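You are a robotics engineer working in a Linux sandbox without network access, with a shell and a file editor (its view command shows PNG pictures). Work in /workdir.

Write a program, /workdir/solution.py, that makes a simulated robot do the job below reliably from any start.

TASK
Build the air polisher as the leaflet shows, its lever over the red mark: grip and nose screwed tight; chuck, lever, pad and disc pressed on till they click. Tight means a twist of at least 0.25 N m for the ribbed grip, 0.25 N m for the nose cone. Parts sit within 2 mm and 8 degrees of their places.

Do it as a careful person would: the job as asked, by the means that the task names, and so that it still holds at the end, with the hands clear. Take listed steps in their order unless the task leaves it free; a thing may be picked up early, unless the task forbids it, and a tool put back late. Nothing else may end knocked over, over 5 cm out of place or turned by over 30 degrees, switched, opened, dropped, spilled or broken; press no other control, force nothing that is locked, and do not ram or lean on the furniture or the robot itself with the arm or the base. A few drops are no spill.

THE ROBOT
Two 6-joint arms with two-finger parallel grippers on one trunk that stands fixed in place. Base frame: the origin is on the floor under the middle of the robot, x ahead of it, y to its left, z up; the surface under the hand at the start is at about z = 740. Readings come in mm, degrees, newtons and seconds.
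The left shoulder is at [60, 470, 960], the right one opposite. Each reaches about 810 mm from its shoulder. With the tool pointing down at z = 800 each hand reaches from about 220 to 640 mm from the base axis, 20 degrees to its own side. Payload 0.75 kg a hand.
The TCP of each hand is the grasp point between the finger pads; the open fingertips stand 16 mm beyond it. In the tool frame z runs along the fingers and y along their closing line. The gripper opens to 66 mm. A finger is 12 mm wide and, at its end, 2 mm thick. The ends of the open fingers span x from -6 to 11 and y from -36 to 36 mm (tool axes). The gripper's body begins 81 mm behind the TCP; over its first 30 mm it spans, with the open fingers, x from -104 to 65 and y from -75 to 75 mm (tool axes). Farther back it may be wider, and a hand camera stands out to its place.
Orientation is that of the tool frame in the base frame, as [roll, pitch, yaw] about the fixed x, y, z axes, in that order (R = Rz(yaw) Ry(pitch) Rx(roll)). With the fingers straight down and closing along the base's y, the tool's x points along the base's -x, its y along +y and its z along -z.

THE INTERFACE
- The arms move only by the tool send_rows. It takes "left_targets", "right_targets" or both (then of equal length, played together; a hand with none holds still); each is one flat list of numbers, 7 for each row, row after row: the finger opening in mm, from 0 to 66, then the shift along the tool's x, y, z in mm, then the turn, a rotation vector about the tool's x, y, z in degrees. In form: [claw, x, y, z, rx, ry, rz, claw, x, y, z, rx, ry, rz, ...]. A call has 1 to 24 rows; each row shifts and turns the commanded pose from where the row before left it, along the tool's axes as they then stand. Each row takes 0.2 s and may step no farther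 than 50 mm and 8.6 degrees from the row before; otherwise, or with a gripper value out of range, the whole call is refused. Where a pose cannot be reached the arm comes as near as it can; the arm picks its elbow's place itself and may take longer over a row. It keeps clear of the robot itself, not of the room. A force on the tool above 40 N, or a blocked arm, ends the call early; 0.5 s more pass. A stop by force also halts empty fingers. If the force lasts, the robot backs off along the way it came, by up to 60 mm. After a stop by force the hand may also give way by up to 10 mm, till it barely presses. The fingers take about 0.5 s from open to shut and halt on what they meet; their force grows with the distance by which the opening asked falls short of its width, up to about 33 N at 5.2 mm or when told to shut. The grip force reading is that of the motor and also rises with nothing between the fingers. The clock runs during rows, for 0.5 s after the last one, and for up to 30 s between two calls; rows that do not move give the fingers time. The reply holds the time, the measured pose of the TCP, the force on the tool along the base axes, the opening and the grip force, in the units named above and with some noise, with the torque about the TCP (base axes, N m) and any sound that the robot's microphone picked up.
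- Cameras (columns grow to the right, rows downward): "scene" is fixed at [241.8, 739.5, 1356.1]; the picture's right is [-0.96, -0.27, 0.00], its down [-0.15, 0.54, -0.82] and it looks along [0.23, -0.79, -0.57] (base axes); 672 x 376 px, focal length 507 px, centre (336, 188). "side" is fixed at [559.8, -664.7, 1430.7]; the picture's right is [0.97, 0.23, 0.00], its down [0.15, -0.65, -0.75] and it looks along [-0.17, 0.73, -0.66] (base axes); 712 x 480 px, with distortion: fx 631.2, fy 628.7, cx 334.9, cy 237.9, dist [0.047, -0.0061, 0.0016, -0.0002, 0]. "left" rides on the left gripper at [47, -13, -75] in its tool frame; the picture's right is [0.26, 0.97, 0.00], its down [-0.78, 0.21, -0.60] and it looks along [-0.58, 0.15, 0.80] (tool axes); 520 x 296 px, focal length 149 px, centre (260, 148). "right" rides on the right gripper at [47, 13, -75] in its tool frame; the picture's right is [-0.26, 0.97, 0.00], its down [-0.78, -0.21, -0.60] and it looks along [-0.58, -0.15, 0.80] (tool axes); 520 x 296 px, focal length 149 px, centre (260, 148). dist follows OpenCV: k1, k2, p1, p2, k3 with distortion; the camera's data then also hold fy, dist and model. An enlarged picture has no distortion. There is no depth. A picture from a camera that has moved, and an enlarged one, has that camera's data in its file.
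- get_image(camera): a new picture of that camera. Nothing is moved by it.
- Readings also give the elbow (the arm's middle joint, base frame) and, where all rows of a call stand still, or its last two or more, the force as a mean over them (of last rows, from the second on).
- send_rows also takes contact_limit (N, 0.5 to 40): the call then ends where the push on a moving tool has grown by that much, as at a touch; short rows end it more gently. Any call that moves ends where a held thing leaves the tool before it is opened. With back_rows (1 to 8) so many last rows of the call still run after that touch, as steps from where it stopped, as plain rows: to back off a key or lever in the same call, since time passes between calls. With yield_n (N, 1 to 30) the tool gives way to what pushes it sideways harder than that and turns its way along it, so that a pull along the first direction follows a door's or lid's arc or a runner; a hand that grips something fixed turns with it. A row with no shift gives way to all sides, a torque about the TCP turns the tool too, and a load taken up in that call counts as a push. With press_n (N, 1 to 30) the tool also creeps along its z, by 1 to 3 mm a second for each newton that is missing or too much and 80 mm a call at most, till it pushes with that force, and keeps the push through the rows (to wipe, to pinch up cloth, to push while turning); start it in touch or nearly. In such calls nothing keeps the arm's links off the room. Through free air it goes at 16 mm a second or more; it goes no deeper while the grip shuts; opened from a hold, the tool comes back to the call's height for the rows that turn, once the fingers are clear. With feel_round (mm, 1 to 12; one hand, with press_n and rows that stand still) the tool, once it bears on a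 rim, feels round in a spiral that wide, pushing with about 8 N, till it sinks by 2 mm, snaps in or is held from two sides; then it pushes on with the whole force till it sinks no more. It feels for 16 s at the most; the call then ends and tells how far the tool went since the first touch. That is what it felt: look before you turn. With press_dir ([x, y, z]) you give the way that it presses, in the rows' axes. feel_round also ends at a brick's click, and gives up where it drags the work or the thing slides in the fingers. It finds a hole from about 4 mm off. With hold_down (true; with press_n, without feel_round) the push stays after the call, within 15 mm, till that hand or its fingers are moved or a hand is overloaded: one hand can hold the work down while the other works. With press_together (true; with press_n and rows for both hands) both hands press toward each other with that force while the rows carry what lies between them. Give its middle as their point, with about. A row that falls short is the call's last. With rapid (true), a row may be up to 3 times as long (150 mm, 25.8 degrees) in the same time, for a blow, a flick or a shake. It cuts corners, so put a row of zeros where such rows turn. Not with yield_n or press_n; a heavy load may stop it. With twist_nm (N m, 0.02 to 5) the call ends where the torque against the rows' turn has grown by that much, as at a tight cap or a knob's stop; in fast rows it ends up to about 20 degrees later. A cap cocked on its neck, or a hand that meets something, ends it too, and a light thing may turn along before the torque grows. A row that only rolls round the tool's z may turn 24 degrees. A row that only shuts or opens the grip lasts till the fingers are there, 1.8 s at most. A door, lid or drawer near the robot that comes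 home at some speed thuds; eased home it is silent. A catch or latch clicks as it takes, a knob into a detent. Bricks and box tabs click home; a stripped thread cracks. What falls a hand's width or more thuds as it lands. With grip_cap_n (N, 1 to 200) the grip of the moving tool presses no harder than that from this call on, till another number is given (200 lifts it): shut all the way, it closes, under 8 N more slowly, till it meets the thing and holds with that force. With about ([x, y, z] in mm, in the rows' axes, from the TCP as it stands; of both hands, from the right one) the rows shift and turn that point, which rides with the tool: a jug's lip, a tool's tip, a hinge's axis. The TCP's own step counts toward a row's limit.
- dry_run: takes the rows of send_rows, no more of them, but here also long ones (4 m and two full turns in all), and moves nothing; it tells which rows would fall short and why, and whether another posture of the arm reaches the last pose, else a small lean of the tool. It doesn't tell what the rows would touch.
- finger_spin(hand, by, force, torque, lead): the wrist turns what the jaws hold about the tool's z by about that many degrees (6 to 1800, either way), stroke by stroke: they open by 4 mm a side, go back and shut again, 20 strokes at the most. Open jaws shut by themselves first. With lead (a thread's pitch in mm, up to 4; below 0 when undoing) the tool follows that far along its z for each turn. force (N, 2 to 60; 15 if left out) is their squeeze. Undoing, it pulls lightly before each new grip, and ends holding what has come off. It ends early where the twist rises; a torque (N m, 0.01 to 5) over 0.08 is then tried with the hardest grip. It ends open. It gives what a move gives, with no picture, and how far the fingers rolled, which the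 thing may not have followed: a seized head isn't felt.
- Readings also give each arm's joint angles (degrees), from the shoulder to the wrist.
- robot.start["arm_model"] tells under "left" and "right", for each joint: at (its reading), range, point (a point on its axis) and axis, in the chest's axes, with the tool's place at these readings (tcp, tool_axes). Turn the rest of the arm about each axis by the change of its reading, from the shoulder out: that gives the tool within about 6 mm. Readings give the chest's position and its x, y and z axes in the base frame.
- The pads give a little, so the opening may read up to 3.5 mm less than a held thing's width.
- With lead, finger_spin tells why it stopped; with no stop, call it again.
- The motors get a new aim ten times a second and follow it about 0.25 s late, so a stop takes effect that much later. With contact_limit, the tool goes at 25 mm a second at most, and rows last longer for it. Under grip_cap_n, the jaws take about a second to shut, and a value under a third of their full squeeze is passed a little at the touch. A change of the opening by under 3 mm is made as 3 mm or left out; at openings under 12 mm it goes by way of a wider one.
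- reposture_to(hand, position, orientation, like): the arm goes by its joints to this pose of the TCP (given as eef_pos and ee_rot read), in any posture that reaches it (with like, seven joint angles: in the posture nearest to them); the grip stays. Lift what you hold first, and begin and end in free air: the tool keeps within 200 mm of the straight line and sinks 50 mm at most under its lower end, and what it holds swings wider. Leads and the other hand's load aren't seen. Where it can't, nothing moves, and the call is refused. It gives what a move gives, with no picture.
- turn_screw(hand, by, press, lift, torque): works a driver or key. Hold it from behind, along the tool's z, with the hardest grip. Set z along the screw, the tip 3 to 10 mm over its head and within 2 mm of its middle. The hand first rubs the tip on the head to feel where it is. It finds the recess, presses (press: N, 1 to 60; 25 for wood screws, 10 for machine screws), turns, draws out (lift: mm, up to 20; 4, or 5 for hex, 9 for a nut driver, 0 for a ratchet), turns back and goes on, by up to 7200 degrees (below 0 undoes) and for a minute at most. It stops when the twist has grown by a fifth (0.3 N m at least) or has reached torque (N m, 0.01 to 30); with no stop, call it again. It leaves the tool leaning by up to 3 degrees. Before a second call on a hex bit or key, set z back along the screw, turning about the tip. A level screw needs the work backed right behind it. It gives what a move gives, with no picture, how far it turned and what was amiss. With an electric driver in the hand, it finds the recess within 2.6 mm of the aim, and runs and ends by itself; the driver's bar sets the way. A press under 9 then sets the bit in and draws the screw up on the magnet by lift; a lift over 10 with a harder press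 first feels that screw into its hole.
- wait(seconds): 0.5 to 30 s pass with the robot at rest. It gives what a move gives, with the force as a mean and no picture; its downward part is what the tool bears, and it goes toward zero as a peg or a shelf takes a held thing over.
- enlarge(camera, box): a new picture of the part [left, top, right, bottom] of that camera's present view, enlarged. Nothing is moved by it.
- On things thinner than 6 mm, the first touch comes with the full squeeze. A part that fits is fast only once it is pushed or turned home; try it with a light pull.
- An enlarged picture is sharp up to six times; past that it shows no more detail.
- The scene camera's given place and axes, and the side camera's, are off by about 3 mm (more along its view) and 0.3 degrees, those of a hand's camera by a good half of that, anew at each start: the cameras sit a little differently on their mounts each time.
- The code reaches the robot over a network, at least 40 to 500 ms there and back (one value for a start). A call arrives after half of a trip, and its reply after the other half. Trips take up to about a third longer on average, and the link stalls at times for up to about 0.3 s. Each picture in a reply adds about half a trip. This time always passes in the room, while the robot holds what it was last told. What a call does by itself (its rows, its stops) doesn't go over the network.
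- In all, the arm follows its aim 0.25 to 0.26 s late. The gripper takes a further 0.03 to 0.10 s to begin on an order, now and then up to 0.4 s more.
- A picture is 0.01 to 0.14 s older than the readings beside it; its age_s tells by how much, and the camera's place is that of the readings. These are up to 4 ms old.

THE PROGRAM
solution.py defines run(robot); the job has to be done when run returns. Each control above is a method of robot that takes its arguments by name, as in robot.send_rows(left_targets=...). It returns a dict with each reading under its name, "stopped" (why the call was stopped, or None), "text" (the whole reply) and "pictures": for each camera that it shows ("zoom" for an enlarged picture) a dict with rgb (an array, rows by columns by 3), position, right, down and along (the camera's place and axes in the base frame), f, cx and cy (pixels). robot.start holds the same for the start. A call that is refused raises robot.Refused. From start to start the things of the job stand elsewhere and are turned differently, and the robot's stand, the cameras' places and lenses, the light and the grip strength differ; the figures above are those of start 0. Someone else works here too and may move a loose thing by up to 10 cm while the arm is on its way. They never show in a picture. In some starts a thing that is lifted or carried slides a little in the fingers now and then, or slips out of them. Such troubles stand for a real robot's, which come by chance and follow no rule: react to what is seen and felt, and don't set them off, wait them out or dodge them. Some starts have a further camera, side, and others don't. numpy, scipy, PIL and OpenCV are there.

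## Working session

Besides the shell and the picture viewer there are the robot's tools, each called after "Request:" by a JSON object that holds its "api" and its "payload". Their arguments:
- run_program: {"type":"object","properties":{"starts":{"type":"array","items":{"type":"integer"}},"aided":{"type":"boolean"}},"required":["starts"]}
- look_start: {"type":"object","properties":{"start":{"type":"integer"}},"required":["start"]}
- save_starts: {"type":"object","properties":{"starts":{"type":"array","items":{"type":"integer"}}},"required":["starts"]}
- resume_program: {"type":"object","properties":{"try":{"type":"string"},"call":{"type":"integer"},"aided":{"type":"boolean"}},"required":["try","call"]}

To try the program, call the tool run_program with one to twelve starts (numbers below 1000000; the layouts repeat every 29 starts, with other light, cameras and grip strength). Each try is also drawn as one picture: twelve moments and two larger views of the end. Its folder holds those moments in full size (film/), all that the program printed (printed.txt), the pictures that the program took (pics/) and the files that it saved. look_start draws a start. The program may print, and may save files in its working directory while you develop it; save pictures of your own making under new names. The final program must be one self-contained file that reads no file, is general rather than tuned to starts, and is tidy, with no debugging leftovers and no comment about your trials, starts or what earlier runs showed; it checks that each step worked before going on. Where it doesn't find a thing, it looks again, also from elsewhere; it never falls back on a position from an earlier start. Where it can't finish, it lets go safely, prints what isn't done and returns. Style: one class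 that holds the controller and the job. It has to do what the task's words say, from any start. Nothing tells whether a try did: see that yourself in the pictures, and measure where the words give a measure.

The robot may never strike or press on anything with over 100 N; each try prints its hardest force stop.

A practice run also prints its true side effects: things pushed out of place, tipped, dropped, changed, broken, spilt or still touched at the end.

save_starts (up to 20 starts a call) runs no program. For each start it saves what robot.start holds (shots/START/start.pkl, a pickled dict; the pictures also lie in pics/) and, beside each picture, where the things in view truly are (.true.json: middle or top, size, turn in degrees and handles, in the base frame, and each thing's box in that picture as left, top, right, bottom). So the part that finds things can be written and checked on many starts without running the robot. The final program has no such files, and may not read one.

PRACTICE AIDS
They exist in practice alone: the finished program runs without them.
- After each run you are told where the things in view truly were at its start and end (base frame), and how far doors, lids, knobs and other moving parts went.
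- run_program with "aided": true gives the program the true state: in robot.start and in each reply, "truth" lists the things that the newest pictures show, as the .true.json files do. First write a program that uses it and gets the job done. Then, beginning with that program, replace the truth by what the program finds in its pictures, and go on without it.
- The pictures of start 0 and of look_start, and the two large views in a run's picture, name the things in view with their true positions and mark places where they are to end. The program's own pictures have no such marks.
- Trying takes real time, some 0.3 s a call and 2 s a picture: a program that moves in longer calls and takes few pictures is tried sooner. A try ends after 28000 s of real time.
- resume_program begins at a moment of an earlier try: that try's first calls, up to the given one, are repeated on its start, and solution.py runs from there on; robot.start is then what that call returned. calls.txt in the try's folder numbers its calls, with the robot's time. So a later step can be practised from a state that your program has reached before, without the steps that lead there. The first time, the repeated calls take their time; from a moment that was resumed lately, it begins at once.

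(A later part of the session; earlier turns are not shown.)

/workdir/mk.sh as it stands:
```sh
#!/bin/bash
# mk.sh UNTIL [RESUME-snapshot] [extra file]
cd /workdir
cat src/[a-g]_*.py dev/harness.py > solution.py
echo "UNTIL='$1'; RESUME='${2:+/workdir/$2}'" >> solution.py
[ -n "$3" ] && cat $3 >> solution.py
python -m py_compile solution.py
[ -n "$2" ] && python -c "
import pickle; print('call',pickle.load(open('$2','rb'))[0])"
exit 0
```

```bash
cd /workdir; sed -n 860,1296p src/g_robot.py
```

```text
        local = inverse(world(arm.tool)) @ world(part)
        axes = turn(np.cross(local[:3, :3] @ np.rint(hold.grasp[:3, 1]), (0, 1, 0)) * hold.flat) @ local[:3, :3]
        part.parent, part.local = arm.tool, pose(carry(local, hold.held_at) * (1, 0, 1) - axes @ hold.held_at, axes)
        arm.held, arm.hold = part, hold
        self.doubt(part, self.slide(arm, (1, 0.3, 1), (1, 2.5, 1)))

    def slide(self, arm, shift, angle):
        """A covariance of the held part's pose, along the tool's axes and about the pads."""
        return spread(shift, angle, inverse(arm.held.local) @ pose(arm.hold.spot))

    def see_held(self, arm, views):
        """Fits the held part, which may have slid in the jaws."""
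        self.loosen(arm.held, self.slide(arm, (0.2, 0.05, 0.2), (0.15, 0.5, 0.15)))
        if self.refit(views, [arm.held], arm.held, self.slide(arm, (5, 0.3, 5), (1, 8, 1)), 0.42) < SEEN:
            raise RuntimeError(f"the {arm.held.name} is not to be seen in the jaws")
        if arm.held.strayed and arm.hold.keyed and len(views) > 1:
            arm.held.strayed = self.see_spin(views, arm.held, spread(0.5, (1, 1, 8))).least < SEEN

    def fetch(self, plan):
        hold = self.reach_for(plan)
        arm, mounted = hold.arm, among(self.things[plan.name], self.stack())
        self.close_on(hold)
        self.take_up(hold)
        self.sightings = []
        if not mounted:
            self.steer(arm, hold.spot, carry(world(arm.tool), hold.spot) + UP * 18, free=False)
        return arm

    def pass_on(self, giver):
        """Sets a part upright in the air, for the other hand to take it as it should be held."""
        part, taker = giver.held, self.other(giver)
        self.park(taker)
        self.see_held(giver, [self.look(giver, middle(part), 40 + size_of(part.form))])
        hold, local = self.meeting(giver.hold, inverse(part.local)), part.local
        if hold is None:
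            self.put_down(giver)
            raise RuntimeError(f"the {part.name} cannot be passed on")
        self.travel(giver, hold.place @ inverse(local))
        self.travel(taker, self.raised(taker, world(part) @ hold.grasp, top_of(part) + 24), top_of(part) + 24)
        self.loosen(part, self.slide(giver, (1, 0.2, 1), (0.5, 3, 0.5)))
        self.loosen(taker.tool, spread(3, 0.7))
        self.see_held(giver, self.both_look(giver, middle(part), 50 + size_of(part.form)))
        if difference(local @ hold.grasp, part.local @ hold.grasp, 6, 12) > 1:
            raise RuntimeError(f"the {part.name} has slid in the jaws")
        self.close_on(hold)
        self.rest(giver)
        self.take_up(hold)
        giver.held = None
        self.grip(giver, giver.hold.opening)
        self.glide(giver, world(giver.tool) @ pose((0, 0, -90)), pace=10)
        away = (0, taker.side * 110, 0) + world(giver.tool)[:3, 2] * (40, 40, 0)
        self.glide(taker, self.raised(taker, shifted(world(taker.tool), away), 0))
        self.park(giver)
        return taker

    def put_down(self, arm):
        """Lays the held part on a free spot of the table, near the middle and turned anew."""
        part, points = arm.held, np.concatenate([skin_of(thing)[:, :2] for thing in self.known(arm.held)])
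        spots = [np.array([x, arm.side * y, TABLE + 10]) for x, y in product(range(300, 560, 20), range(0, 360, 20))]
        places = [pose(spot, leaning(self.bearing(arm, spot) + self.chance.uniform(-0.8, 0.8), 20 * DEG)) for spot in spots]
        place = max(places, key=lambda at: min(70, np.linalg.norm(points - at[:2, 3], axis=1).min())
                    - 5 * self.strain(arm, at) - abs(at[1, 3]) / 10)
        down = place[:3, 3] + UP * (self.floor_at(place[:3, 3]) + 1.5 - self.underside(arm, place))
        self.travel(arm, pose(down + UP * 10, place[:3, :3]))
        self.lower(arm, np.zeros(3), down)
        self.rest(arm)
        self.hand_over(part, None, LEVEL)
        arm.held, part.lost = None, True
        self.draw_back(arm)

    # ------------------------------------------------------------ putting a part in

    def observe(self, arm, point, span=60):
        """Looks with both hands at the assembly and at the part that one of them holds."""
        views = self.both_look(arm, point, span)
        if 0 < max([self.refit([view], self.stack(), view.camera.parent, spread(4, 1), 0.3) for view in views]) < SEEN:
            raise RuntimeError("the assembly is not to be seen")
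        if arm.held is not None:
            self.see_held(arm, views)
        return views

    def unsettle(self):
        """Allows for the play of the parts after they have been touched."""
        plays = {"pin": (0.8, 0.8, 0), "tail": (0.15, 0.15, 0.8), "rotor": (0.6, 0.6, 0.8)}
        for thing in self.stack(self.things["fixture"]):
            self.loosen(thing, spread((0.1, 0.1, 0.05), plays.get(thing.kind, (0.15, 0.15, 0.4))))

    def point_of(self, mate):
        return carry(world(self.things[mate[1]]), mate[2])

    def height_over(self, arm, mate):
        return carry(world(arm.held), mate[0]) - self.point_of(mate)

    def is_in(self, arm, mate):
        gap = self.height_over(arm, mate)
        return gap[2] < -1.6 and np.hypot(*gap[:2]) < 2.5 - 0.05 * gap[2]

    def over(self, arm, mate, shift):
        """The tool's pose in which the held part is upright, and off a mate by a shift."""
        grasp = inverse(arm.held.local)
        upright = self.upright(arm.hold, grasp)
        return shifted(upright, self.point_of(mate) + shift - carry(upright, mate[0])) @ grasp

    def approach(self, arm, plan):
        """Brings the held part upright over its first mate, from over the assembly or from beside it."""
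        mate, part, over = plan.mates[0], arm.held, partial(self.over, arm, plan.mates[0])
        clear = max(map(top_of, self.stack())) - self.point_of(mate)[2] if plan.aside is None else 0.0
        hover = over(UP * (clear + 22) + self.seat_of(plan)[:3, :3] @ (plan.aside or AXIS))
        moves = [partial(self.travel, arm, hover),
                 partial(self.watch_beside, self.other(arm), self.point_of(mate) + UP * clear / 3, 135, azimuth_of(hover))]
        for move in moves[::-1 if arm.side * world(arm.tool)[1, 3] > 50 else 1]:
            move()
        self.unsettle()
        self.loosen(part, self.slide(arm, (1.5, 0.2, 1.5), (0.5, 3, 0.5)))
        self.observe(arm, self.point_of(mate) + UP * (clear / 2 + 15), 125 + clear / 2)
        if difference(world(arm.tool), over(0), np.inf, 20) > 1:
            raise RuntimeError(f"the {part.name} has turned in the jaws")
        for _ in range(3):
            self.glide(arm, over(UP * (clear + 7)), pace=6)
            self.observe(arm, self.point_of(mate) + UP * (clear + 6), 70)
            if difference(world(arm.tool), over(0), np.inf, 1.3) < 1:
                break

    def enter(self, arm, mate):
        """Aligns the held part over a mate and dips it in; where it lands on the rim, lifts it and tries again."""
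        def own():
            return carry(arm.held.local, mate[0])

        if self.height_over(arm, mate)[2] > 12:
            self.lower(arm, own(), self.point_of(mate) + UP * 5, near=2.5)
            self.observe(arm, self.point_of(mate) + UP * 4, 60)
        for attempt in range(12):
            slant = self.slant(arm, own())
            hole = self.point_of(mate) + heading(2.4 * attempt) * 0.25 * np.sqrt(attempt)
            self.settle(arm, own(), hole + 2.6 * slant, 0.35, 1.2)
            owed = 0.0
            while owed < 4 and not self.is_in(arm, mate):
                self.steer(arm, own(), hole - 3.2 * slant, pace=1.3, free=False)
                owed += 1 if self.height_over(arm, mate)[2] > 0.9 else 2
            if self.is_in(arm, mate):
                self.unsettle()
                self.observe(arm, self.point_of(mate), 60)
                if self.is_in(arm, mate):
                    return
            self.settle(arm, own(), hole + 5 * slant, 3, 2.0, free=False)
            self.unsettle()
            self.observe(arm, self.point_of(mate) + UP * 3, 55)
            if difference(world(arm.tool), self.over(arm, mate, 0), np.inf, 3.5) > 1:
                self.glide(arm, self.over(arm, mate, UP * 5), pace=4, free=False)
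                self.observe(arm, self.point_of(mate) + UP * 3, 55)
        raise RuntimeError(f"the {arm.held.name} does not go onto the {mate[1]}")

    def insert(self, arm, plan):
        if self.is_in(arm, plan.mates[0]) and tilt_of(world(arm.held)) < 7 * DEG:
            self.watch_beside(self.other(arm), self.point_of(plan.mates[-1]), 135, azimuth_of(world(arm.tool)))
        else:
            self.approach(arm, plan)
        for mate in plan.mates:
            if not self.is_in(arm, mate):
                self.enter(arm, mate)
        origin = arm.held.local[:3, 3]
        self.lower(arm, origin, self.seat_of(plan)[:3, 3] + UP * plan.let_go)

    def release(self, arm, plan):
        """Opens the jaws, draws back, and tells whether the part has come to rest in its place."""
        part, seat = arm.held, self.seat_of(plan)
        self.rest(arm)
        left = world(part) @ pose(yaw=np.pi * (part.kind == "vane" and world(part)[:3, 0] @ seat[:3, 0] < 0))
        arm.held, part.lost = None, True
        self.hand_over(part, None, LEVEL, left)
        self.draw_back(arm)
        if np.linalg.norm((left - seat)[:2, 3]) > 8:
            return False
        fallen = pose((*left[:2, 3], seat[2, 3]), yaw=yaw_of(left))
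        self.unsettle()
        self.hand_over(part, self.things[plan.base], spread(0.1, 0.1), seat if part.kind == "vane" else fallen)
        part.lost = False
        views = self.both_look(arm, carry(fallen, (0, 0, part.form.skin[:, 2].max() - 10)), 80)
        for view in views:
            self.fit(view, self.stack(part))
        if part.kind == "vane" and self.is_sunk(plan, views):
            return True
        guesses = [between(fallen, left, share) for share in np.linspace(0, 1, int(max(0, left[2, 3] - seat[2, 3]) / 3) + 1)]
        if self.pick_guess(views, part, guesses, spread((0.6, 0.6, 1.0), (0.8, 0.8, 1.5)), seek=True).score < SEEN:
            part.lost = True
            self.hand_over(part, None, LEVEL, left)
        return not part.lost and self.is_seated(plan)

    def is_sunk(self, plan, views):
        """Whether a vane's red shows in its slot, and not over it, against the grey of the rotor."""
        def reds(view, *axes):
            return [redness(view, carry(self.seat_of(plan), point)) for point in product(*axes)]

        greys = np.array([min(reds(view, (3, 17), (-7, 7), [40])) for view in views])
        inside = [max(reds(view, (-2, 0, 2), (-0.7, 0.7), [39])) for view in views] - greys
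        over = [np.median(reds(view, (-2, 0, 2), [0], [45])) for view in views] - greys
        return inside.max() > 0.1 and over.min() < 0.05

    def is_seated(self, plan):
        off = inverse(self.seat_of(plan)) @ world(self.things[plan.name])
        proud = 2.0 if plan.pressed and not self.clicked else 0.0
        return (np.hypot(*off[:2, 3]) < 2.5 and -1.9 < off[2, 3] < 1.9 + proud and tilt_of(off) < 6 * DEG
                and (not plan.keyed or abs(yaw_of(off)) < 6 * DEG))

    # ------------------------------------------------------------ pressing

    def press(self, arm, point, limit):
        """Pushes straight down with a point of the tool, harder and harder, till something clicks."""
        start, pull = world(arm.tool), np.zeros(3)
        for force in [*range(6, 25, 6), 28, 31, 34]:
            gap = carry(start, point) - carry(world(arm.tool), point)
            if self.clicked or force > limit or gap[2] > 7 or np.linalg.norm(self.reply[arm.hand + "_wrist_force"]) > 36:
                break
            pull = pull + gap * (0.7, 0.7, 0)
            bend = self.slope(arm, point).T @ UP * -force / STIFFNESS
            angles = self.angles_for(arm, shifted(start, pull - UP * gap[2]))[0]
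            self.send(arm, ramp(arm.aim, self.aim_at(arm, angles + bend, np.clip(bend / (0.1 * DEG), -1, 1)), 4.0))
        self.rest(arm)

    def press_on_top(self, arm, plan):
        """Sets the fingertips on a part that stands in its place, and pushes it home."""
        part, (point, claw) = self.things[plan.name], plan.pressed
        axes = leaning(azimuth_of(world(arm.tool)), np.pi - tilt_of(world(arm.tool)))
        self.travel(arm, pose(carry(world(part), point) + UP * 14 - axes @ HEEL, axes))
        self.grip(arm, claw)
        self.observe(arm, carry(world(part), point), 80)
        top = carry(world(part), point)
        self.settle(arm, HEEL, top + 4 * self.slant(arm, HEEL), 0.6, 2.0)
        self.lower(arm, HEEL, top)
        self.press(arm, HEEL, 40)
        self.draw_back(arm)

    def snap(self, arm, plan):
        """Presses the held part home: in the jaws as far as their friction allows, then from above."""
        part = arm.held
        self.press(arm, part.local[:3, 3], 0 if plan.squeeze else 18)
        seated = self.release(arm, plan)
        for _ in range(3):
            if seated and not self.clicked:
                self.press_on_top(arm, plan)
                self.loosen(part, spread((0.5, 0.5, 1.0), 1.0))
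                self.unsettle()
                self.observe(arm, carry(world(part), plan.pressed[0]), 80)
                seated = self.is_seated(plan)
        return self.clicked

    # ------------------------------------------------------------ turning

    def swing(self, arm, centre, angle):
        """Turns the tool about an upright axis."""
        start, count = shifted(world(arm.tool), -centre), int(abs(angle) / (4 * DEG)) + 1
        self.trace(arm, [pose(centre, yaw=angle * (k + 1) / count) @ start for k in range(count)], free=False)

    def stroke_of(self, arm, plan, lean):
        """The azimuths between which the jaws can well be swung round a part in its seat."""
        centre = carry(self.seat_of(plan), plan.held_at)
        ends = []
        for way in (1, -1):
            azimuth = self.bearing(arm, centre)
            for _ in range(10):
                axes = leaning(azimuth + way * 5 * DEG, lean)
                if self.strain(arm, pose(centre - axes @ plan.spot, axes)) > 3:
                    break
                azimuth += way * 5 * DEG
            ends.append(azimuth)
        return ends

    def wind(self, arm, plan, azimuth, lean, lift, pace, **options):
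        """Swings the jaws round a part to an azimuth, lift mm higher than they would hold it in its seat."""
        start, centre = azimuth_of(world(arm.tool)), carry(self.seat_of(plan), plan.held_at + UP * lift)
        turns = [leaning(each, lean) for each in np.linspace(start, azimuth, int(abs(azimuth - start) / pace) + 2)[1:]]
        self.trace(arm, [pose(centre - axes @ plan.spot, axes) for axes in turns], **options)
        return start - azimuth_of(world(arm.tool))

    def twist_on(self, arm, plan):
        """The torque in N m that the hand reads about the axis of the assembly."""
        lever = (world(arm.tool)[:3, 3] - self.seat_of(plan)[:3, 3]) / 1000
        return self.reply[arm.hand + "_moment"][2] + np.cross(lever, self.reply[arm.hand + "_wrist_force"])[2]

    def lift_of(self, plan):
        return (inverse(self.seat_of(plan)) @ world(self.things[plan.name]))[2, 3]

    def see_lift(self, arm, plan):
        """Looks how high a part stands that is being screwed on; it may have dropped onto its thread."""
        part = self.things[plan.name]
        self.unsettle()
        views = self.both_look(arm, carry(world(part), plan.held_at - UP * 10), 110)
        guesses = [shifted(world(part), -UP * drop) for drop in np.arange(0, max(self.lift_of(plan) - 2, 1), 3)]
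        for view in views:
            self.fit(view, self.stack(part if len(guesses) > 1 else None))
        if len(guesses) > 1 and self.pick_guess(views, part, guesses, spread((0.4, 0.4, 1.2), 0.6), seek=True).score < SEEN:
            raise RuntimeError(f"the {plan.name} is not to be seen")
        return self.lift_of(plan)

    def screw(self, arm, plan):
        """Screws the held part down, stroke by stroke, till the twist has twice grown well past what is asked."""
        part, lean = arm.held, np.pi - tilt_of(world(arm.tool))
        first, last = self.stroke_of(arm, plan, lean)
        self.watch_beside(self.other(arm), carry(self.seat_of(plan), plan.held_at), 175, last)
        lift, twists, stalls = self.lift_of(plan), [], 0
        for stroke in range(int(2400 * DEG / max(first - last, 20 * DEG))):
            azimuth, tight = azimuth_of(world(arm.tool)), False
            while azimuth > last and not tight:
                azimuth = max(last, azimuth - max(8 * DEG, (lift - 0.6) * np.pi / PITCH))
                turned = self.wind(arm, plan, azimuth, lean, lift - 1, 5 * DEG, free=False)
                twists.append(self.twist_on(arm, plan))
                tight = twists[-1] > np.median(twists[:6]) + TWIST
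                lift = max(0.0, lift - PITCH * turned / (2 * np.pi))
            stalls = stalls + 1 if tight else 0
            self.rest(arm)
            self.grip(arm, OPEN)
            arm.held = None
            self.hand_over(part, self.things[plan.base], spread((0.3, 0.3, 0.6), 0.4), shifted(self.seat_of(plan), UP * lift))
            if stalls < 2:
                self.wind(arm, plan, (first + last) / 2 + 20 * DEG if stalls else first, lean, lift, 7 * DEG)
            if stalls or stroke % 3 == 0 or lift > 5.5:
                lift = self.see_lift(arm, plan)
            if stalls == 2:
                self.draw_back(arm)
                return self.is_seated(plan)
            self.settle(arm, plan.spot, carry(self.seat_of(plan), plan.held_at + UP * lift), 1.5, 1.5, tries=4)
            self.grip(arm, 0.0)
            if not self.grips(arm.hold):
                raise RuntimeError(f"the {plan.name} is not in the jaws")
        raise RuntimeError(f"the {plan.name} does not get tight")

    def see_rotor(self, arm):
        """Finds how the rotor is turned, from its slots; it is taken to be within an eighth of a turn of what is known."""
        rotor = self.things["rotor"]
        self.unsettle()
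        views = self.both_look(arm, carry(world(rotor), (0, 0, 44)), 60)
        for view in views:
            self.fit(view, [thing for thing in self.stack() if not among(rotor, lineage(thing))])
        centre, yaw = self.seat_of(STEPS["rotor"])[:3, 3], yaw_of(world(rotor))
        guesses = [pose(centre, yaw=yaw + angle * DEG) for angle in range(-40, 41, 10)]
        if self.pick_guess(views, rotor, guesses, spread(0.3, (0.7, 0.7, 5))).score < SEEN:
            raise RuntimeError("the rotor is not to be seen")

    def turn_rotor(self, plan):
        """Turns the rotor by its shaft, with a light grip, till a vane's slot is on the lever's side."""
        rotor, tail, arm = self.things["rotor"], self.things["tail"], self.arms["right"]
        by_shaft = step("rotor", 8, PAD, (0, 0, 76), "tail", (0, 0, 39), [], squeeze=10)
        if len(self.standing_on(rotor)) == 1:
            for each in self.arms.values():
                self.watch(each, carry(world(rotor), (0, 0, 55)), 110)
            self.see_rotor(arm)
            yaw = yaw_of(rotor.local)
            self.hand_over(rotor, tail, spread(0.2, (0.4, 0.4, 1)), world(rotor) @ pose(yaw=wrap(yaw, np.pi / 2) - yaw))
        for _ in range(7):
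            angle, top = wrap(-yaw_of(rotor.local @ plan.seat)), carry(world(rotor), by_shaft.held_at)
            if abs(angle) < (4 if plan.name == "vane 4" else 10) * DEG:
                self.watch(arm, carry(world(rotor), (0, 0, 40)))
                return True
            angle /= np.ceil(abs(angle) / (55 * DEG))
            axes = leaning(self.bearing(arm, top) - angle / 2, 32 * DEG)
            hold = hold_of(by_shaft, world(rotor)[:3, :3].T @ axes, arm=arm)
            self.watch(self.other(arm), carry(world(rotor), (0, 0, 50)), 150)
            arm.claw = hold.opening
            if np.linalg.norm(carry(world(arm.tool), hold.spot) - top) > 10:
                self.travel(arm, shifted(world(rotor) @ hold.grasp, UP * 30))
            self.close_on(hold)
            gripped = azimuth_of(world(arm.tool))
            self.swing(arm, top, angle)
            self.rest(arm)
            rotor.local = rotor.local @ pose(yaw=azimuth_of(world(arm.tool)) - gripped)
            self.grip(arm, hold.opening)
            self.see_rotor(arm)
        return False

    # ------------------------------------------------------------ the job

    def holder(self):
        return next((arm for arm in self.arms.values() if arm.held is not None), None)

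    def mount(self, plan):
        """One go at a part, from wherever an earlier go has left it. Tells whether it is done."""
        arm = self.holder()
        if arm is not None and not self.grips(arm.hold) and self.release(arm, plan) and not (plan.screwed or plan.pressed):
            return True
        arm = self.holder() or self.fetch(plan)
        if arm.hold.passing or self.seat_strain(arm.hold, inverse(arm.held.local)) == np.inf:
            arm = self.pass_on(arm)
        self.insert(arm, plan)
        return (self.screw if plan.screwed else self.snap if plan.pressed else self.release)(arm, plan)

    def recover(self):
        """After a trouble: eases both arms, takes empty hands off what they were at, and gives up a hold that does not serve."""
        for arm in self.arms.values():
            self.forget_lags(arm)
            self.rest(arm)
        for arm in self.arms.values():
            if arm.held is None and arm.claw < OPEN:
                self.draw_back(arm)
            elif arm.held is not None and self.grips(arm.hold):
                arm.hold.troubles += 1
                if arm.hold.troubles > 2:
                    self.put_down(arm)

    def persist(self, name, action):
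        """Tries a step till it has worked."""
        troubled, self.clicked, self.tried = False, False, []
        for _ in range(TRIES):
            try:
                if troubled:
                    self.recover()
                troubled = False
                if action():
                    return True
            except (RuntimeError, ValueError) as trouble:
                print(f"{name}: {trouble}; trying again")
                troubled = True
        return False

    def stages(self):
        yield "finding the parts", self.survey
        for name, plan in STEPS.items():
            if plan.base == "rotor":
                yield f"turning the slot for {name}", partial(self.turn_rotor, plan)
            yield name, partial(self.mount, plan)

    def withdraw(self):
        """Lays down what is still held and takes both hands clear."""
        if self.holder() is not None:
            self.put_down(self.holder())
        for arm in self.arms.values():
            self.park(arm)
        return True

    def build(self):
        undone = [name for name, _ in dropwhile(lambda stage: self.persist(*stage), self.stages())]
        if not self.persist("taking the hands clear", self.withdraw):
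            undone.append("taking the hands clear")
        print("Not done: " + ", ".join(undone) if undone else "The polisher is built.")


def run(robot):
    Polisher(robot).build()
```

```bash
cd /workdir; cat src/c_parts.py src/f_plan.py; ./mk.sh all; tail -3 solution.py
```

```text
# ---------------------------------------------------------------- the kit

TABLE = 740.0
BOARD_TOP = 16.0


def upper(level):
    return lambda start, end: max(start[2], end[2]) > level


def rotor_slots():
    lines = []
    for quarter in range(4):
        place = pose(yaw=quarter * np.pi / 2)
        slot = carry(place, [(14.6, -1.8, 0), (5.8, -1.8, 0), (5.8, 1.8, 0), (14.6, 1.8, 0)])[:, :2]
        lines.append(mark(list(slot), 40, closed=False))
        lines.append(piece([segment(*carry(place, [(14.9, y, 1), (14.9, y, 38.5)]), place[:3, 0]) for y in (-1.8, 1.8)]))
    return lines


def lever_bar(low, high, shift_low, shift_high, half, thick):
    return block([(shift + x, y, z) for shift, z in ((shift_low, low), (shift_high, high))
                  for x in (-thick, thick) for y in (-half, half)], lambda start, end: start[2] != end[2] or start[2] > 50)


def finger_edges(side):
    lines = [((7.2, 0, 16), (-0.7, -0.05, 15.65)), ((-2.5, 0.15, 13.4), (-22.9, 5.9, -43.6)),
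             ((0.7, 2.2, -4.5), (-15.5, 6.65, -49.9)), ((8.3, 2.95, 14.5), (15.7, 19.1, -22.7))]
    return shape(piece([segment(*(np.array(line) * (1, side, 1)), UP) for line in lines]))


def finger_body(side):
    """A little more than the finger hides: its blade, and its knuckle with the carriage."""
    blade = [(x, y, 16.8) for x in (-2.5, 9) for y in (-0.6, 2.9)] + [(20.4, 4.8, -39), (20, 27.2, -39)]
    blade += [(x, y, -58) for x in (-30, 20) for y in (6.5, 28)]
    knuckle = [(x, y, z) for x, z in ((19, -39), (24.5, -47), (24.5, -58), (24, -81), (-25, -81), (-25, -58)) for y in (6, 28.5)]
    return shape(*[block(np.array(corners) * (1, side, 1)) for corners in (blade, knuckle)])


FINGER = finger_body(1)
HAND = shape(prism(rectangle(-33, 33, -75, 75), -100, -74), prism(rectangle(-34, 32, -33, 33), -225, -100),
             prism(rectangle(-104, -30, -27, 27), -138, -96), prism(rectangle(30, 63, -27, 27), -98, -68))
LATTICE = np.mgrid[-100:65:12, -72:75:12, -220:-68:12].reshape(3, -1).T
HAND_POINTS = np.concatenate([HAND.skin[::2], LATTICE[gaps_to(HAND, LATTICE) < 0]])
CORNERS = np.array([(x, y, 16.0) for x in (-0.7, 7.2) for y in (-0.5, 0.5)])
BOLTS = [(x, y) for x in (-33, 33) for y in (-39, 39)]
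SHAPES = {
    "board": shape(prism(rectangle(-105, 105, -100, 100), -BOARD_TOP, 0)),
    "stand": shape(lathe([(6, 0), (11, 0), (11, 12), (6, 12)])),
    "fixture": shape(
        prism(rectangle(-44, 44, -50, 50), 0, 7.7, seen=upper(1)),
        lathe([(0, 8), (27, 8), (27, 27.1), (26, 28), (0, 28)], plain=(3,)),
        mark(hexagon(24.6, start=np.pi / 6), 28), mark([(-29, 0), (-42, -9), (-42, 9)], 8),
        *[prism(hexagon(8.0, bolt, np.pi / 6), 9, 13, seen=upper(10)) for bolt in BOLTS]),
    "tail": shape(
        lathe([(0, 0), (27.9, 0), (27.9, 14.8), (23.9, 15), (23.9, 30.2), (23.1, 31.2), (11.2, 31), (11.2, 27.2), (0, 27.2)], plain=(3, 4)),
        prism(hexagon(24.0, start=np.pi / 6), -22, 0),
        prism(rectangle(-42.8, -26, -8.9, 8.9), 0, 14.9), mark(rectangle(-38.5, -33.5, -5, 5), 15), hole(2.5, 31.1, (20, 0))),
    "ring": shape(lathe([(24.5, 0), (28.2, 0), (28.2, 8), (24.5, 7.8)])),
    "pin": shape(lathe([(0, 0), (1.5, 0), (2.5, 1), (2.5, 69), (1.5, 70), (0, 70)], plain=(1, 2, 3))),
    "bearing": shape(lathe([(4.2, 0), (11, 0), (11, 11.2), (10.2, 12), (4.8, 12), (4.2, 11.3)], plain=(3, 4)),
                     hole(9.2, 12, (0, 0)), hole(6.3, 12, (0, 0))),
    "plate": shape(lathe([(11.5, 0), (23.9, 0), (23.9, 7.7), (11.5, 7.6)]), hole(2.7, 8, (20, 0))),
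    "rotor": shape(lathe([(0, -11), (3, -11), (4, -10), (4, 0), (14.9, 0), (14.9, 39.6), (4, 40), (4, 89.5), (2.8, 91), (0, 91)],
                         plain=(1, 2, 3, 7)), *rotor_slots()),
    "cylinder": shape(lathe([(17, 0), (23.9, 0), (23.9, 40), (17, 40)], plain=(0, 3)),
                      hole(18.5, 40, (-1.5, 0)), hole(2.7, 40, (20, 0)), hole(18.5, 0, (-1.5, 0), -1), hole(2.7, 0, (20, 0), -1)),
    "vane": shape(prism(rectangle(-4.6, 4.6, -1.5, 1.5), 0, 39)),
    "spacer": shape(lathe([(4.3, 0), (8, 0), (8, 15.7), (4.3, 15.7)])),
    "grip": shape(lathe([(25.2, 0), (28.2, 0), (28.1, 76), (25.4, 76.1)])),
    "nose": shape(lathe([(12, 0), (24.2, 0), (24.2, 11.2), (28.3, 11.2), (28.3, 21.5), (14, 30.1), (8.7, 30.1), (8.7, 5), (12, 5)],
                        plain=(2, 7, 8), unseen=(4,))),
    "lever": shape(lever_bar(-12, 0, 0, 0, 4.5, 2), lever_bar(0, 18, 0, 0, 6, 2), lever_bar(18, 68.7, 0, -8.8, 6, 2)),
    "chuck": shape(lathe([(4.2, 0), (9, 0), (9, 16), (9.9, 16), (9.9, 27), (3.2, 27)], plain=(2,))),
    "pad": shape(lathe([(0, -12), (2.3, -12), (3, -11.3), (3, 0), (8, 0), (8, 10), (23, 15), (23, 20), (5.8, 20), (5.8, 15), (0, 15)],
                       plain=(2, 9), unseen=(5,))),
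    "disc": shape(lathe([(0, -5), (4.9, -5), (5.6, -4.3), (5.6, 0), (24.5, 0), (25.4, 0.8), (25.4, 6.4), (23.9, 8), (0, 8)],
                        plain=(2, 3, 4, 7))),
}

EVEN = ("ring", "pin", "bearing", "plate", "cylinder", "vane", "spacer", "grip")

# Where the parts stand on their boards: shape, x, y, z of the shape's origin, and turn in degrees.
BOARDS = {
    "left": {
        "pin": ("pin", 77, -70, -12, 0), "rotor": ("rotor", 73, -12, 0, 0), "cylinder": ("cylinder", 75, 62, 0, 0),
        "lower bearing": ("bearing", -77, -12, 0, 0), "upper bearing": ("bearing", -23, -12, 0, 0),
        "spacer": ("spacer", 23, -12, 0, 0),
        "lower plate": ("plate", -75, 62, 0, 0), "upper plate": ("plate", -1, 62, 0, 0),
        **{f"vane {k + 1}": ("vane", -77 + 36 * k, -70.5, -11, -90) for k in range(4)},
    },
    "right": {
        "tail": ("tail", -62.7, 65, 11, 0), "ring": ("ring", -75, -75, 0, 0), "grip": ("grip", 77, -71, 0, 0),
        "nose": ("nose", 13, 25, 0, 0), "chuck": ("chuck", -67, -6, 0, 0), "disc": ("disc", 0, -69, 12, 0),
        "pad": ("pad", 77, 13, 0, 0), "lever": ("lever", 79, 77, 1, 0), "stand": ("stand", 0, -69, 0, 0),
    },
}


def hand_points(opening):
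    finger = FINGER.skin + (0, opening / 2, 0)
    return np.concatenate([HAND_POINTS, finger, finger * (1, -1, 1)])


def hand_gap(points, opening):
    """How near points (in the tool frame) come to the hand."""
    points = np.column_stack([points[:, 0], abs(points[:, 1]), points[:, 2]])
    return min(gaps_to(HAND, points).min(), gaps_to(FINGER, points - (0, opening / 2, 0)).min())


def clearance(place, opening, points):
    """How near points come to the hand while it comes down to a pose."""
    return hand_gap(carry(inverse(place), (points - UP * np.arange(0, 100, 8)[:, None, None]).reshape(-1, 3)), opening)


# ---------------------------------------------------------------- the steps of the leaflet

OPEN = 66.0
ROOMS = (20, 9)
TIP = np.array([3.5, 0, 12.5])
PAD = np.array([2.5, 0, 7.0])
HEEL = np.array([7.2, 0, 16.0])
AXIS, PIN_HOLE = (0, 0, 0), (20, 0, 0)
PIN_TOP, SHAFT_TOP = ("pin", (0, 0, 70)), ("rotor", (0, 0, 91))


def step(name, width, spot, held_at, base, seat, mates, **options):
    """One part's way into the polisher.

    The jaws take it by width, with their spot at its point held_at. It ends at seat on the part base.
    On the way each mate, (its point, another part, that part's point), has to meet. The options:
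    keyed     its turn matters
    flat      the jaws have to close along its y
    higher    other points to hold it at, where the hand lacks room
    spare     height and width (along its x) of a hold from which it can be passed to the other hand
    squeeze   the cap on the grip of a soft part
    aside     from where it comes down beside the assembly
    let_go    how high over its seat it is released
    screwed   it has to be turned till tight
    pressed   it has to click: where the fingertips push on it, and how far apart
    """
    usual = dict(keyed=False, flat=False, higher=[], spare=(held_at[2], width), squeeze=None, aside=None, let_go=0.7,
                 screwed=False, pressed=None)
    return SimpleNamespace(name=name, width=width, spot=spot, held_at=np.array(held_at, float), base=base,
                           seat=seat if np.ndim(seat) == 2 else pose(seat), mates=mates, **{**usual, **options})


def vane_step(index):
    slot = pose(yaw=index * np.pi / 2)
    return step(f"vane {index + 1}", 3, TIP, (-3.4, 0, 36), "rotor", slot @ pose((-10.2, 0, 0)),
                [(AXIS, "rotor", carry(slot, (-11.5, 0, 40)))],
                keyed=True, flat=True, spare=(10, 9.2), aside=(-10, 0, 0), let_go=13)


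STEPS = {each.name: each for each in [
    step("tail", 47.8, TIP, (0, 0, 23), "fixture", (0, 0, 32), [((0, 0, -22), "fixture", (0, 0, 28))],
         keyed=True, spare=(7, 55.8)),
    step("lower bearing", 22, TIP, (0, 0, 10), "tail", (0, 0, 27), [(AXIS, "tail", (0, 0, 31))], spare=(4, 22)),
    step("ring", 56.4, TIP, (0, 0, 6.6), "tail", (0, 0, 15), [(AXIS, "tail", (0, 0, 31))]),
    step("pin", 5, PAD, (0, 0, 48), "tail", (20, 0, 17), [(AXIS, "tail", (20, 0, 31))], higher=[(0, 0, 60)], spare=(18, 5)),
    step("lower plate", 47.8, TIP, (0, 0, 6.6), "tail", (0, 0, 31),
         [(PIN_HOLE, *PIN_TOP), (AXIS, "lower bearing", (0, 0, 12))], keyed=True),
    step("rotor", 8, PAD, (0, 0, 66), "tail", (0, 0, 39), [((0, 0, -11), "lower bearing", (0, 0, 12))], spare=(22, 29.8)),
    step("cylinder", 47.8, PAD, (0, 0, 30), "tail", (0, 0, 39), [(PIN_HOLE, *PIN_TOP), ((-0.7, 0, 0), "rotor", (0, 0, 40))],
         keyed=True, spare=(13, 47.8)),
    *map(vane_step, range(4)),
    step("upper plate", 47.8, TIP, (0, 0, 6.6), "tail", (0, 0, 79), [(PIN_HOLE, *PIN_TOP)], keyed=True),
    step("upper bearing", 22, TIP, (0, 0, 10), "tail", (0, 0, 79), [(AXIS, *SHAFT_TOP), (AXIS, "upper plate", (0, 0, 8))],
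         spare=(4, 22), let_go=4),
    step("spacer", 16, TIP, (0, 0, 11), "tail", (0, 0, 91), [(AXIS, *SHAFT_TOP)], spare=(4, 16), let_go=2),
    step("grip", 56.4, PAD, (0, 0, 65), "tail", (0, 0, 23), [(AXIS, "upper plate", (0, 0, 8))],
         spare=(30, 56.4), let_go=4.5, screwed=True),
    step("nose", 56.4, TIP, (0, 0, 19), "tail", (0, 0, 88), [((0, 0, 5), "spacer", (0, 0, 16)), (AXIS, "grip", (0, 0, 76))],
         spare=(16, 56.4), let_go=4.5, screwed=True),
    step("lever", 12, PAD, (-3, 0, 35), "fixture", (-36, 0, 47), [((0, 0, -12), "tail", (-36, 0, 15))],
         keyed=True, flat=True, higher=[(-5.2, 0, 48), (-7.5, 0, 61)], spare=(8, 4), aside=(-10, 0, 0), let_go=1.2,
         pressed=((-8.8, 0, 68.7), 4)),
    step("chuck", 19.8, PAD, (0, 0, 22), "tail", (0, 0, 119), [(AXIS, *SHAFT_TOP)],
         spare=(6, 18), let_go=1.2, pressed=((0, 0, 27), 11)),
    step("pad", 46, TIP, (0, 0, 17), "chuck", (0, 0, 27), [((0, 0, -12), "chuck", (0, 0, 27))],
         spare=(4, 16), squeeze=5, let_go=1.2, pressed=((0, 0, 20), 16)),
    step("disc", 50.8, TIP, (0, 0, 6), "pad", (0, 0, 20), [((0, 0, -5), "pad", (0, 0, 20))],
         spare=(4, 50.8), let_go=1.2, pressed=((0, 0, 8), 16)),
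]}


def hold_of(plan, axes, **changes):
    """A step with a way to hold its part: grasp is the tool's pose in the part's frame, room how far the jaws open past it."""
    hold = SimpleNamespace(**{"passing": False, "troubles": 0, "cost": 0.0, "room": 20, **vars(plan), **changes})
    hold.grasp, hold.opening = pose(hold.held_at - axes @ hold.spot, axes), min(OPEN, hold.width + hold.room)
    return hold


def usual_holds(plan, arm):
    """The holds from which a part can be put in."""
    azimuths = np.array((0, 180)[:1 + plan.name.startswith("vane")] if plan.flat else range(0, 360, 10)) * DEG
    return [hold_of(plan, leaning(azimuth, lean * DEG), arm=arm, held_at=np.multiply(point, (np.cos(azimuth), 1, 1)),
                    room=room, cost=((lean - 30) / 15) ** 2 + 2 * rank + 6 * (room < 20))
            for azimuth, lean, (rank, point), room in product(azimuths, range(20, 46, 5), enumerate([plan.held_at, *plan.higher]), ROOMS)]


def spare_holds(plan, arm, place):
    """Holds from any side, for a part at a pose; the other hand has to take it from them."""
    azimuths = np.arange(0, 360, 15) * DEG + (0 if plan.flat else np.arctan2(place[2, 1], place[2, 0]))
    return [hold_of(plan, leaning(azimuth, lean * DEG) @ turn(UP * roll), arm=arm, passing=True, spot=spot, room=room,
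                    held_at=np.array(point, float), width=plan.width if plan.flat and abs(np.sin(azimuth)) < 0.5 else plan.spare[1],
                    cost=2 * (spot is TIP) + 3 * (room < 20) + 8 * plan.flat * abs(np.sin(2 * azimuth)) + 30 * (rank > 0))
            for azimuth, lean, roll, spot, room in product(azimuths, range(15, 180, 15), (0, np.pi), (PAD, TIP), ROOMS)
            for rank, point in enumerate([UP * plan.spare[0], *plan.higher]) if not plan.flat or abs(np.sin(2 * azimuth)) < 0.6]


def lengthwise_holds(plan, arm, form):
    """Holds by both ends of a short part; they only serve to move it."""
    return [hold_of(plan, turn(UP * azimuth * DEG) @ turn((side * np.pi / 2, 0, 0)), arm=arm, passing=True, spot=TIP, cost=35.0,
                    held_at=middle_of(form) * UP, width=length, room=12)
            for azimuth, side in product(range(0, 360, 10), (-1, 1)) if (length := np.ptp(form.skin[:, 2])) < OPEN - 12]


def cheapest(holds, surcharge):
    """The hold whose cost and surcharge are least together; None where all are infinite."""
    best, least = None, np.inf
    for hold in sorted(holds, key=lambda hold: hold.cost):
        if hold.cost < least and (total := hold.cost + surcharge(hold)) < least:
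            best, least = hold, total
    return best and SimpleNamespace(**{**vars(best), "cost": least})


    print('done', job.done[-1:], 'calls', job.robot.n, 'real', round(time.time() - t0))
AFTER = None
UNTIL='all'; RESUME=''
```

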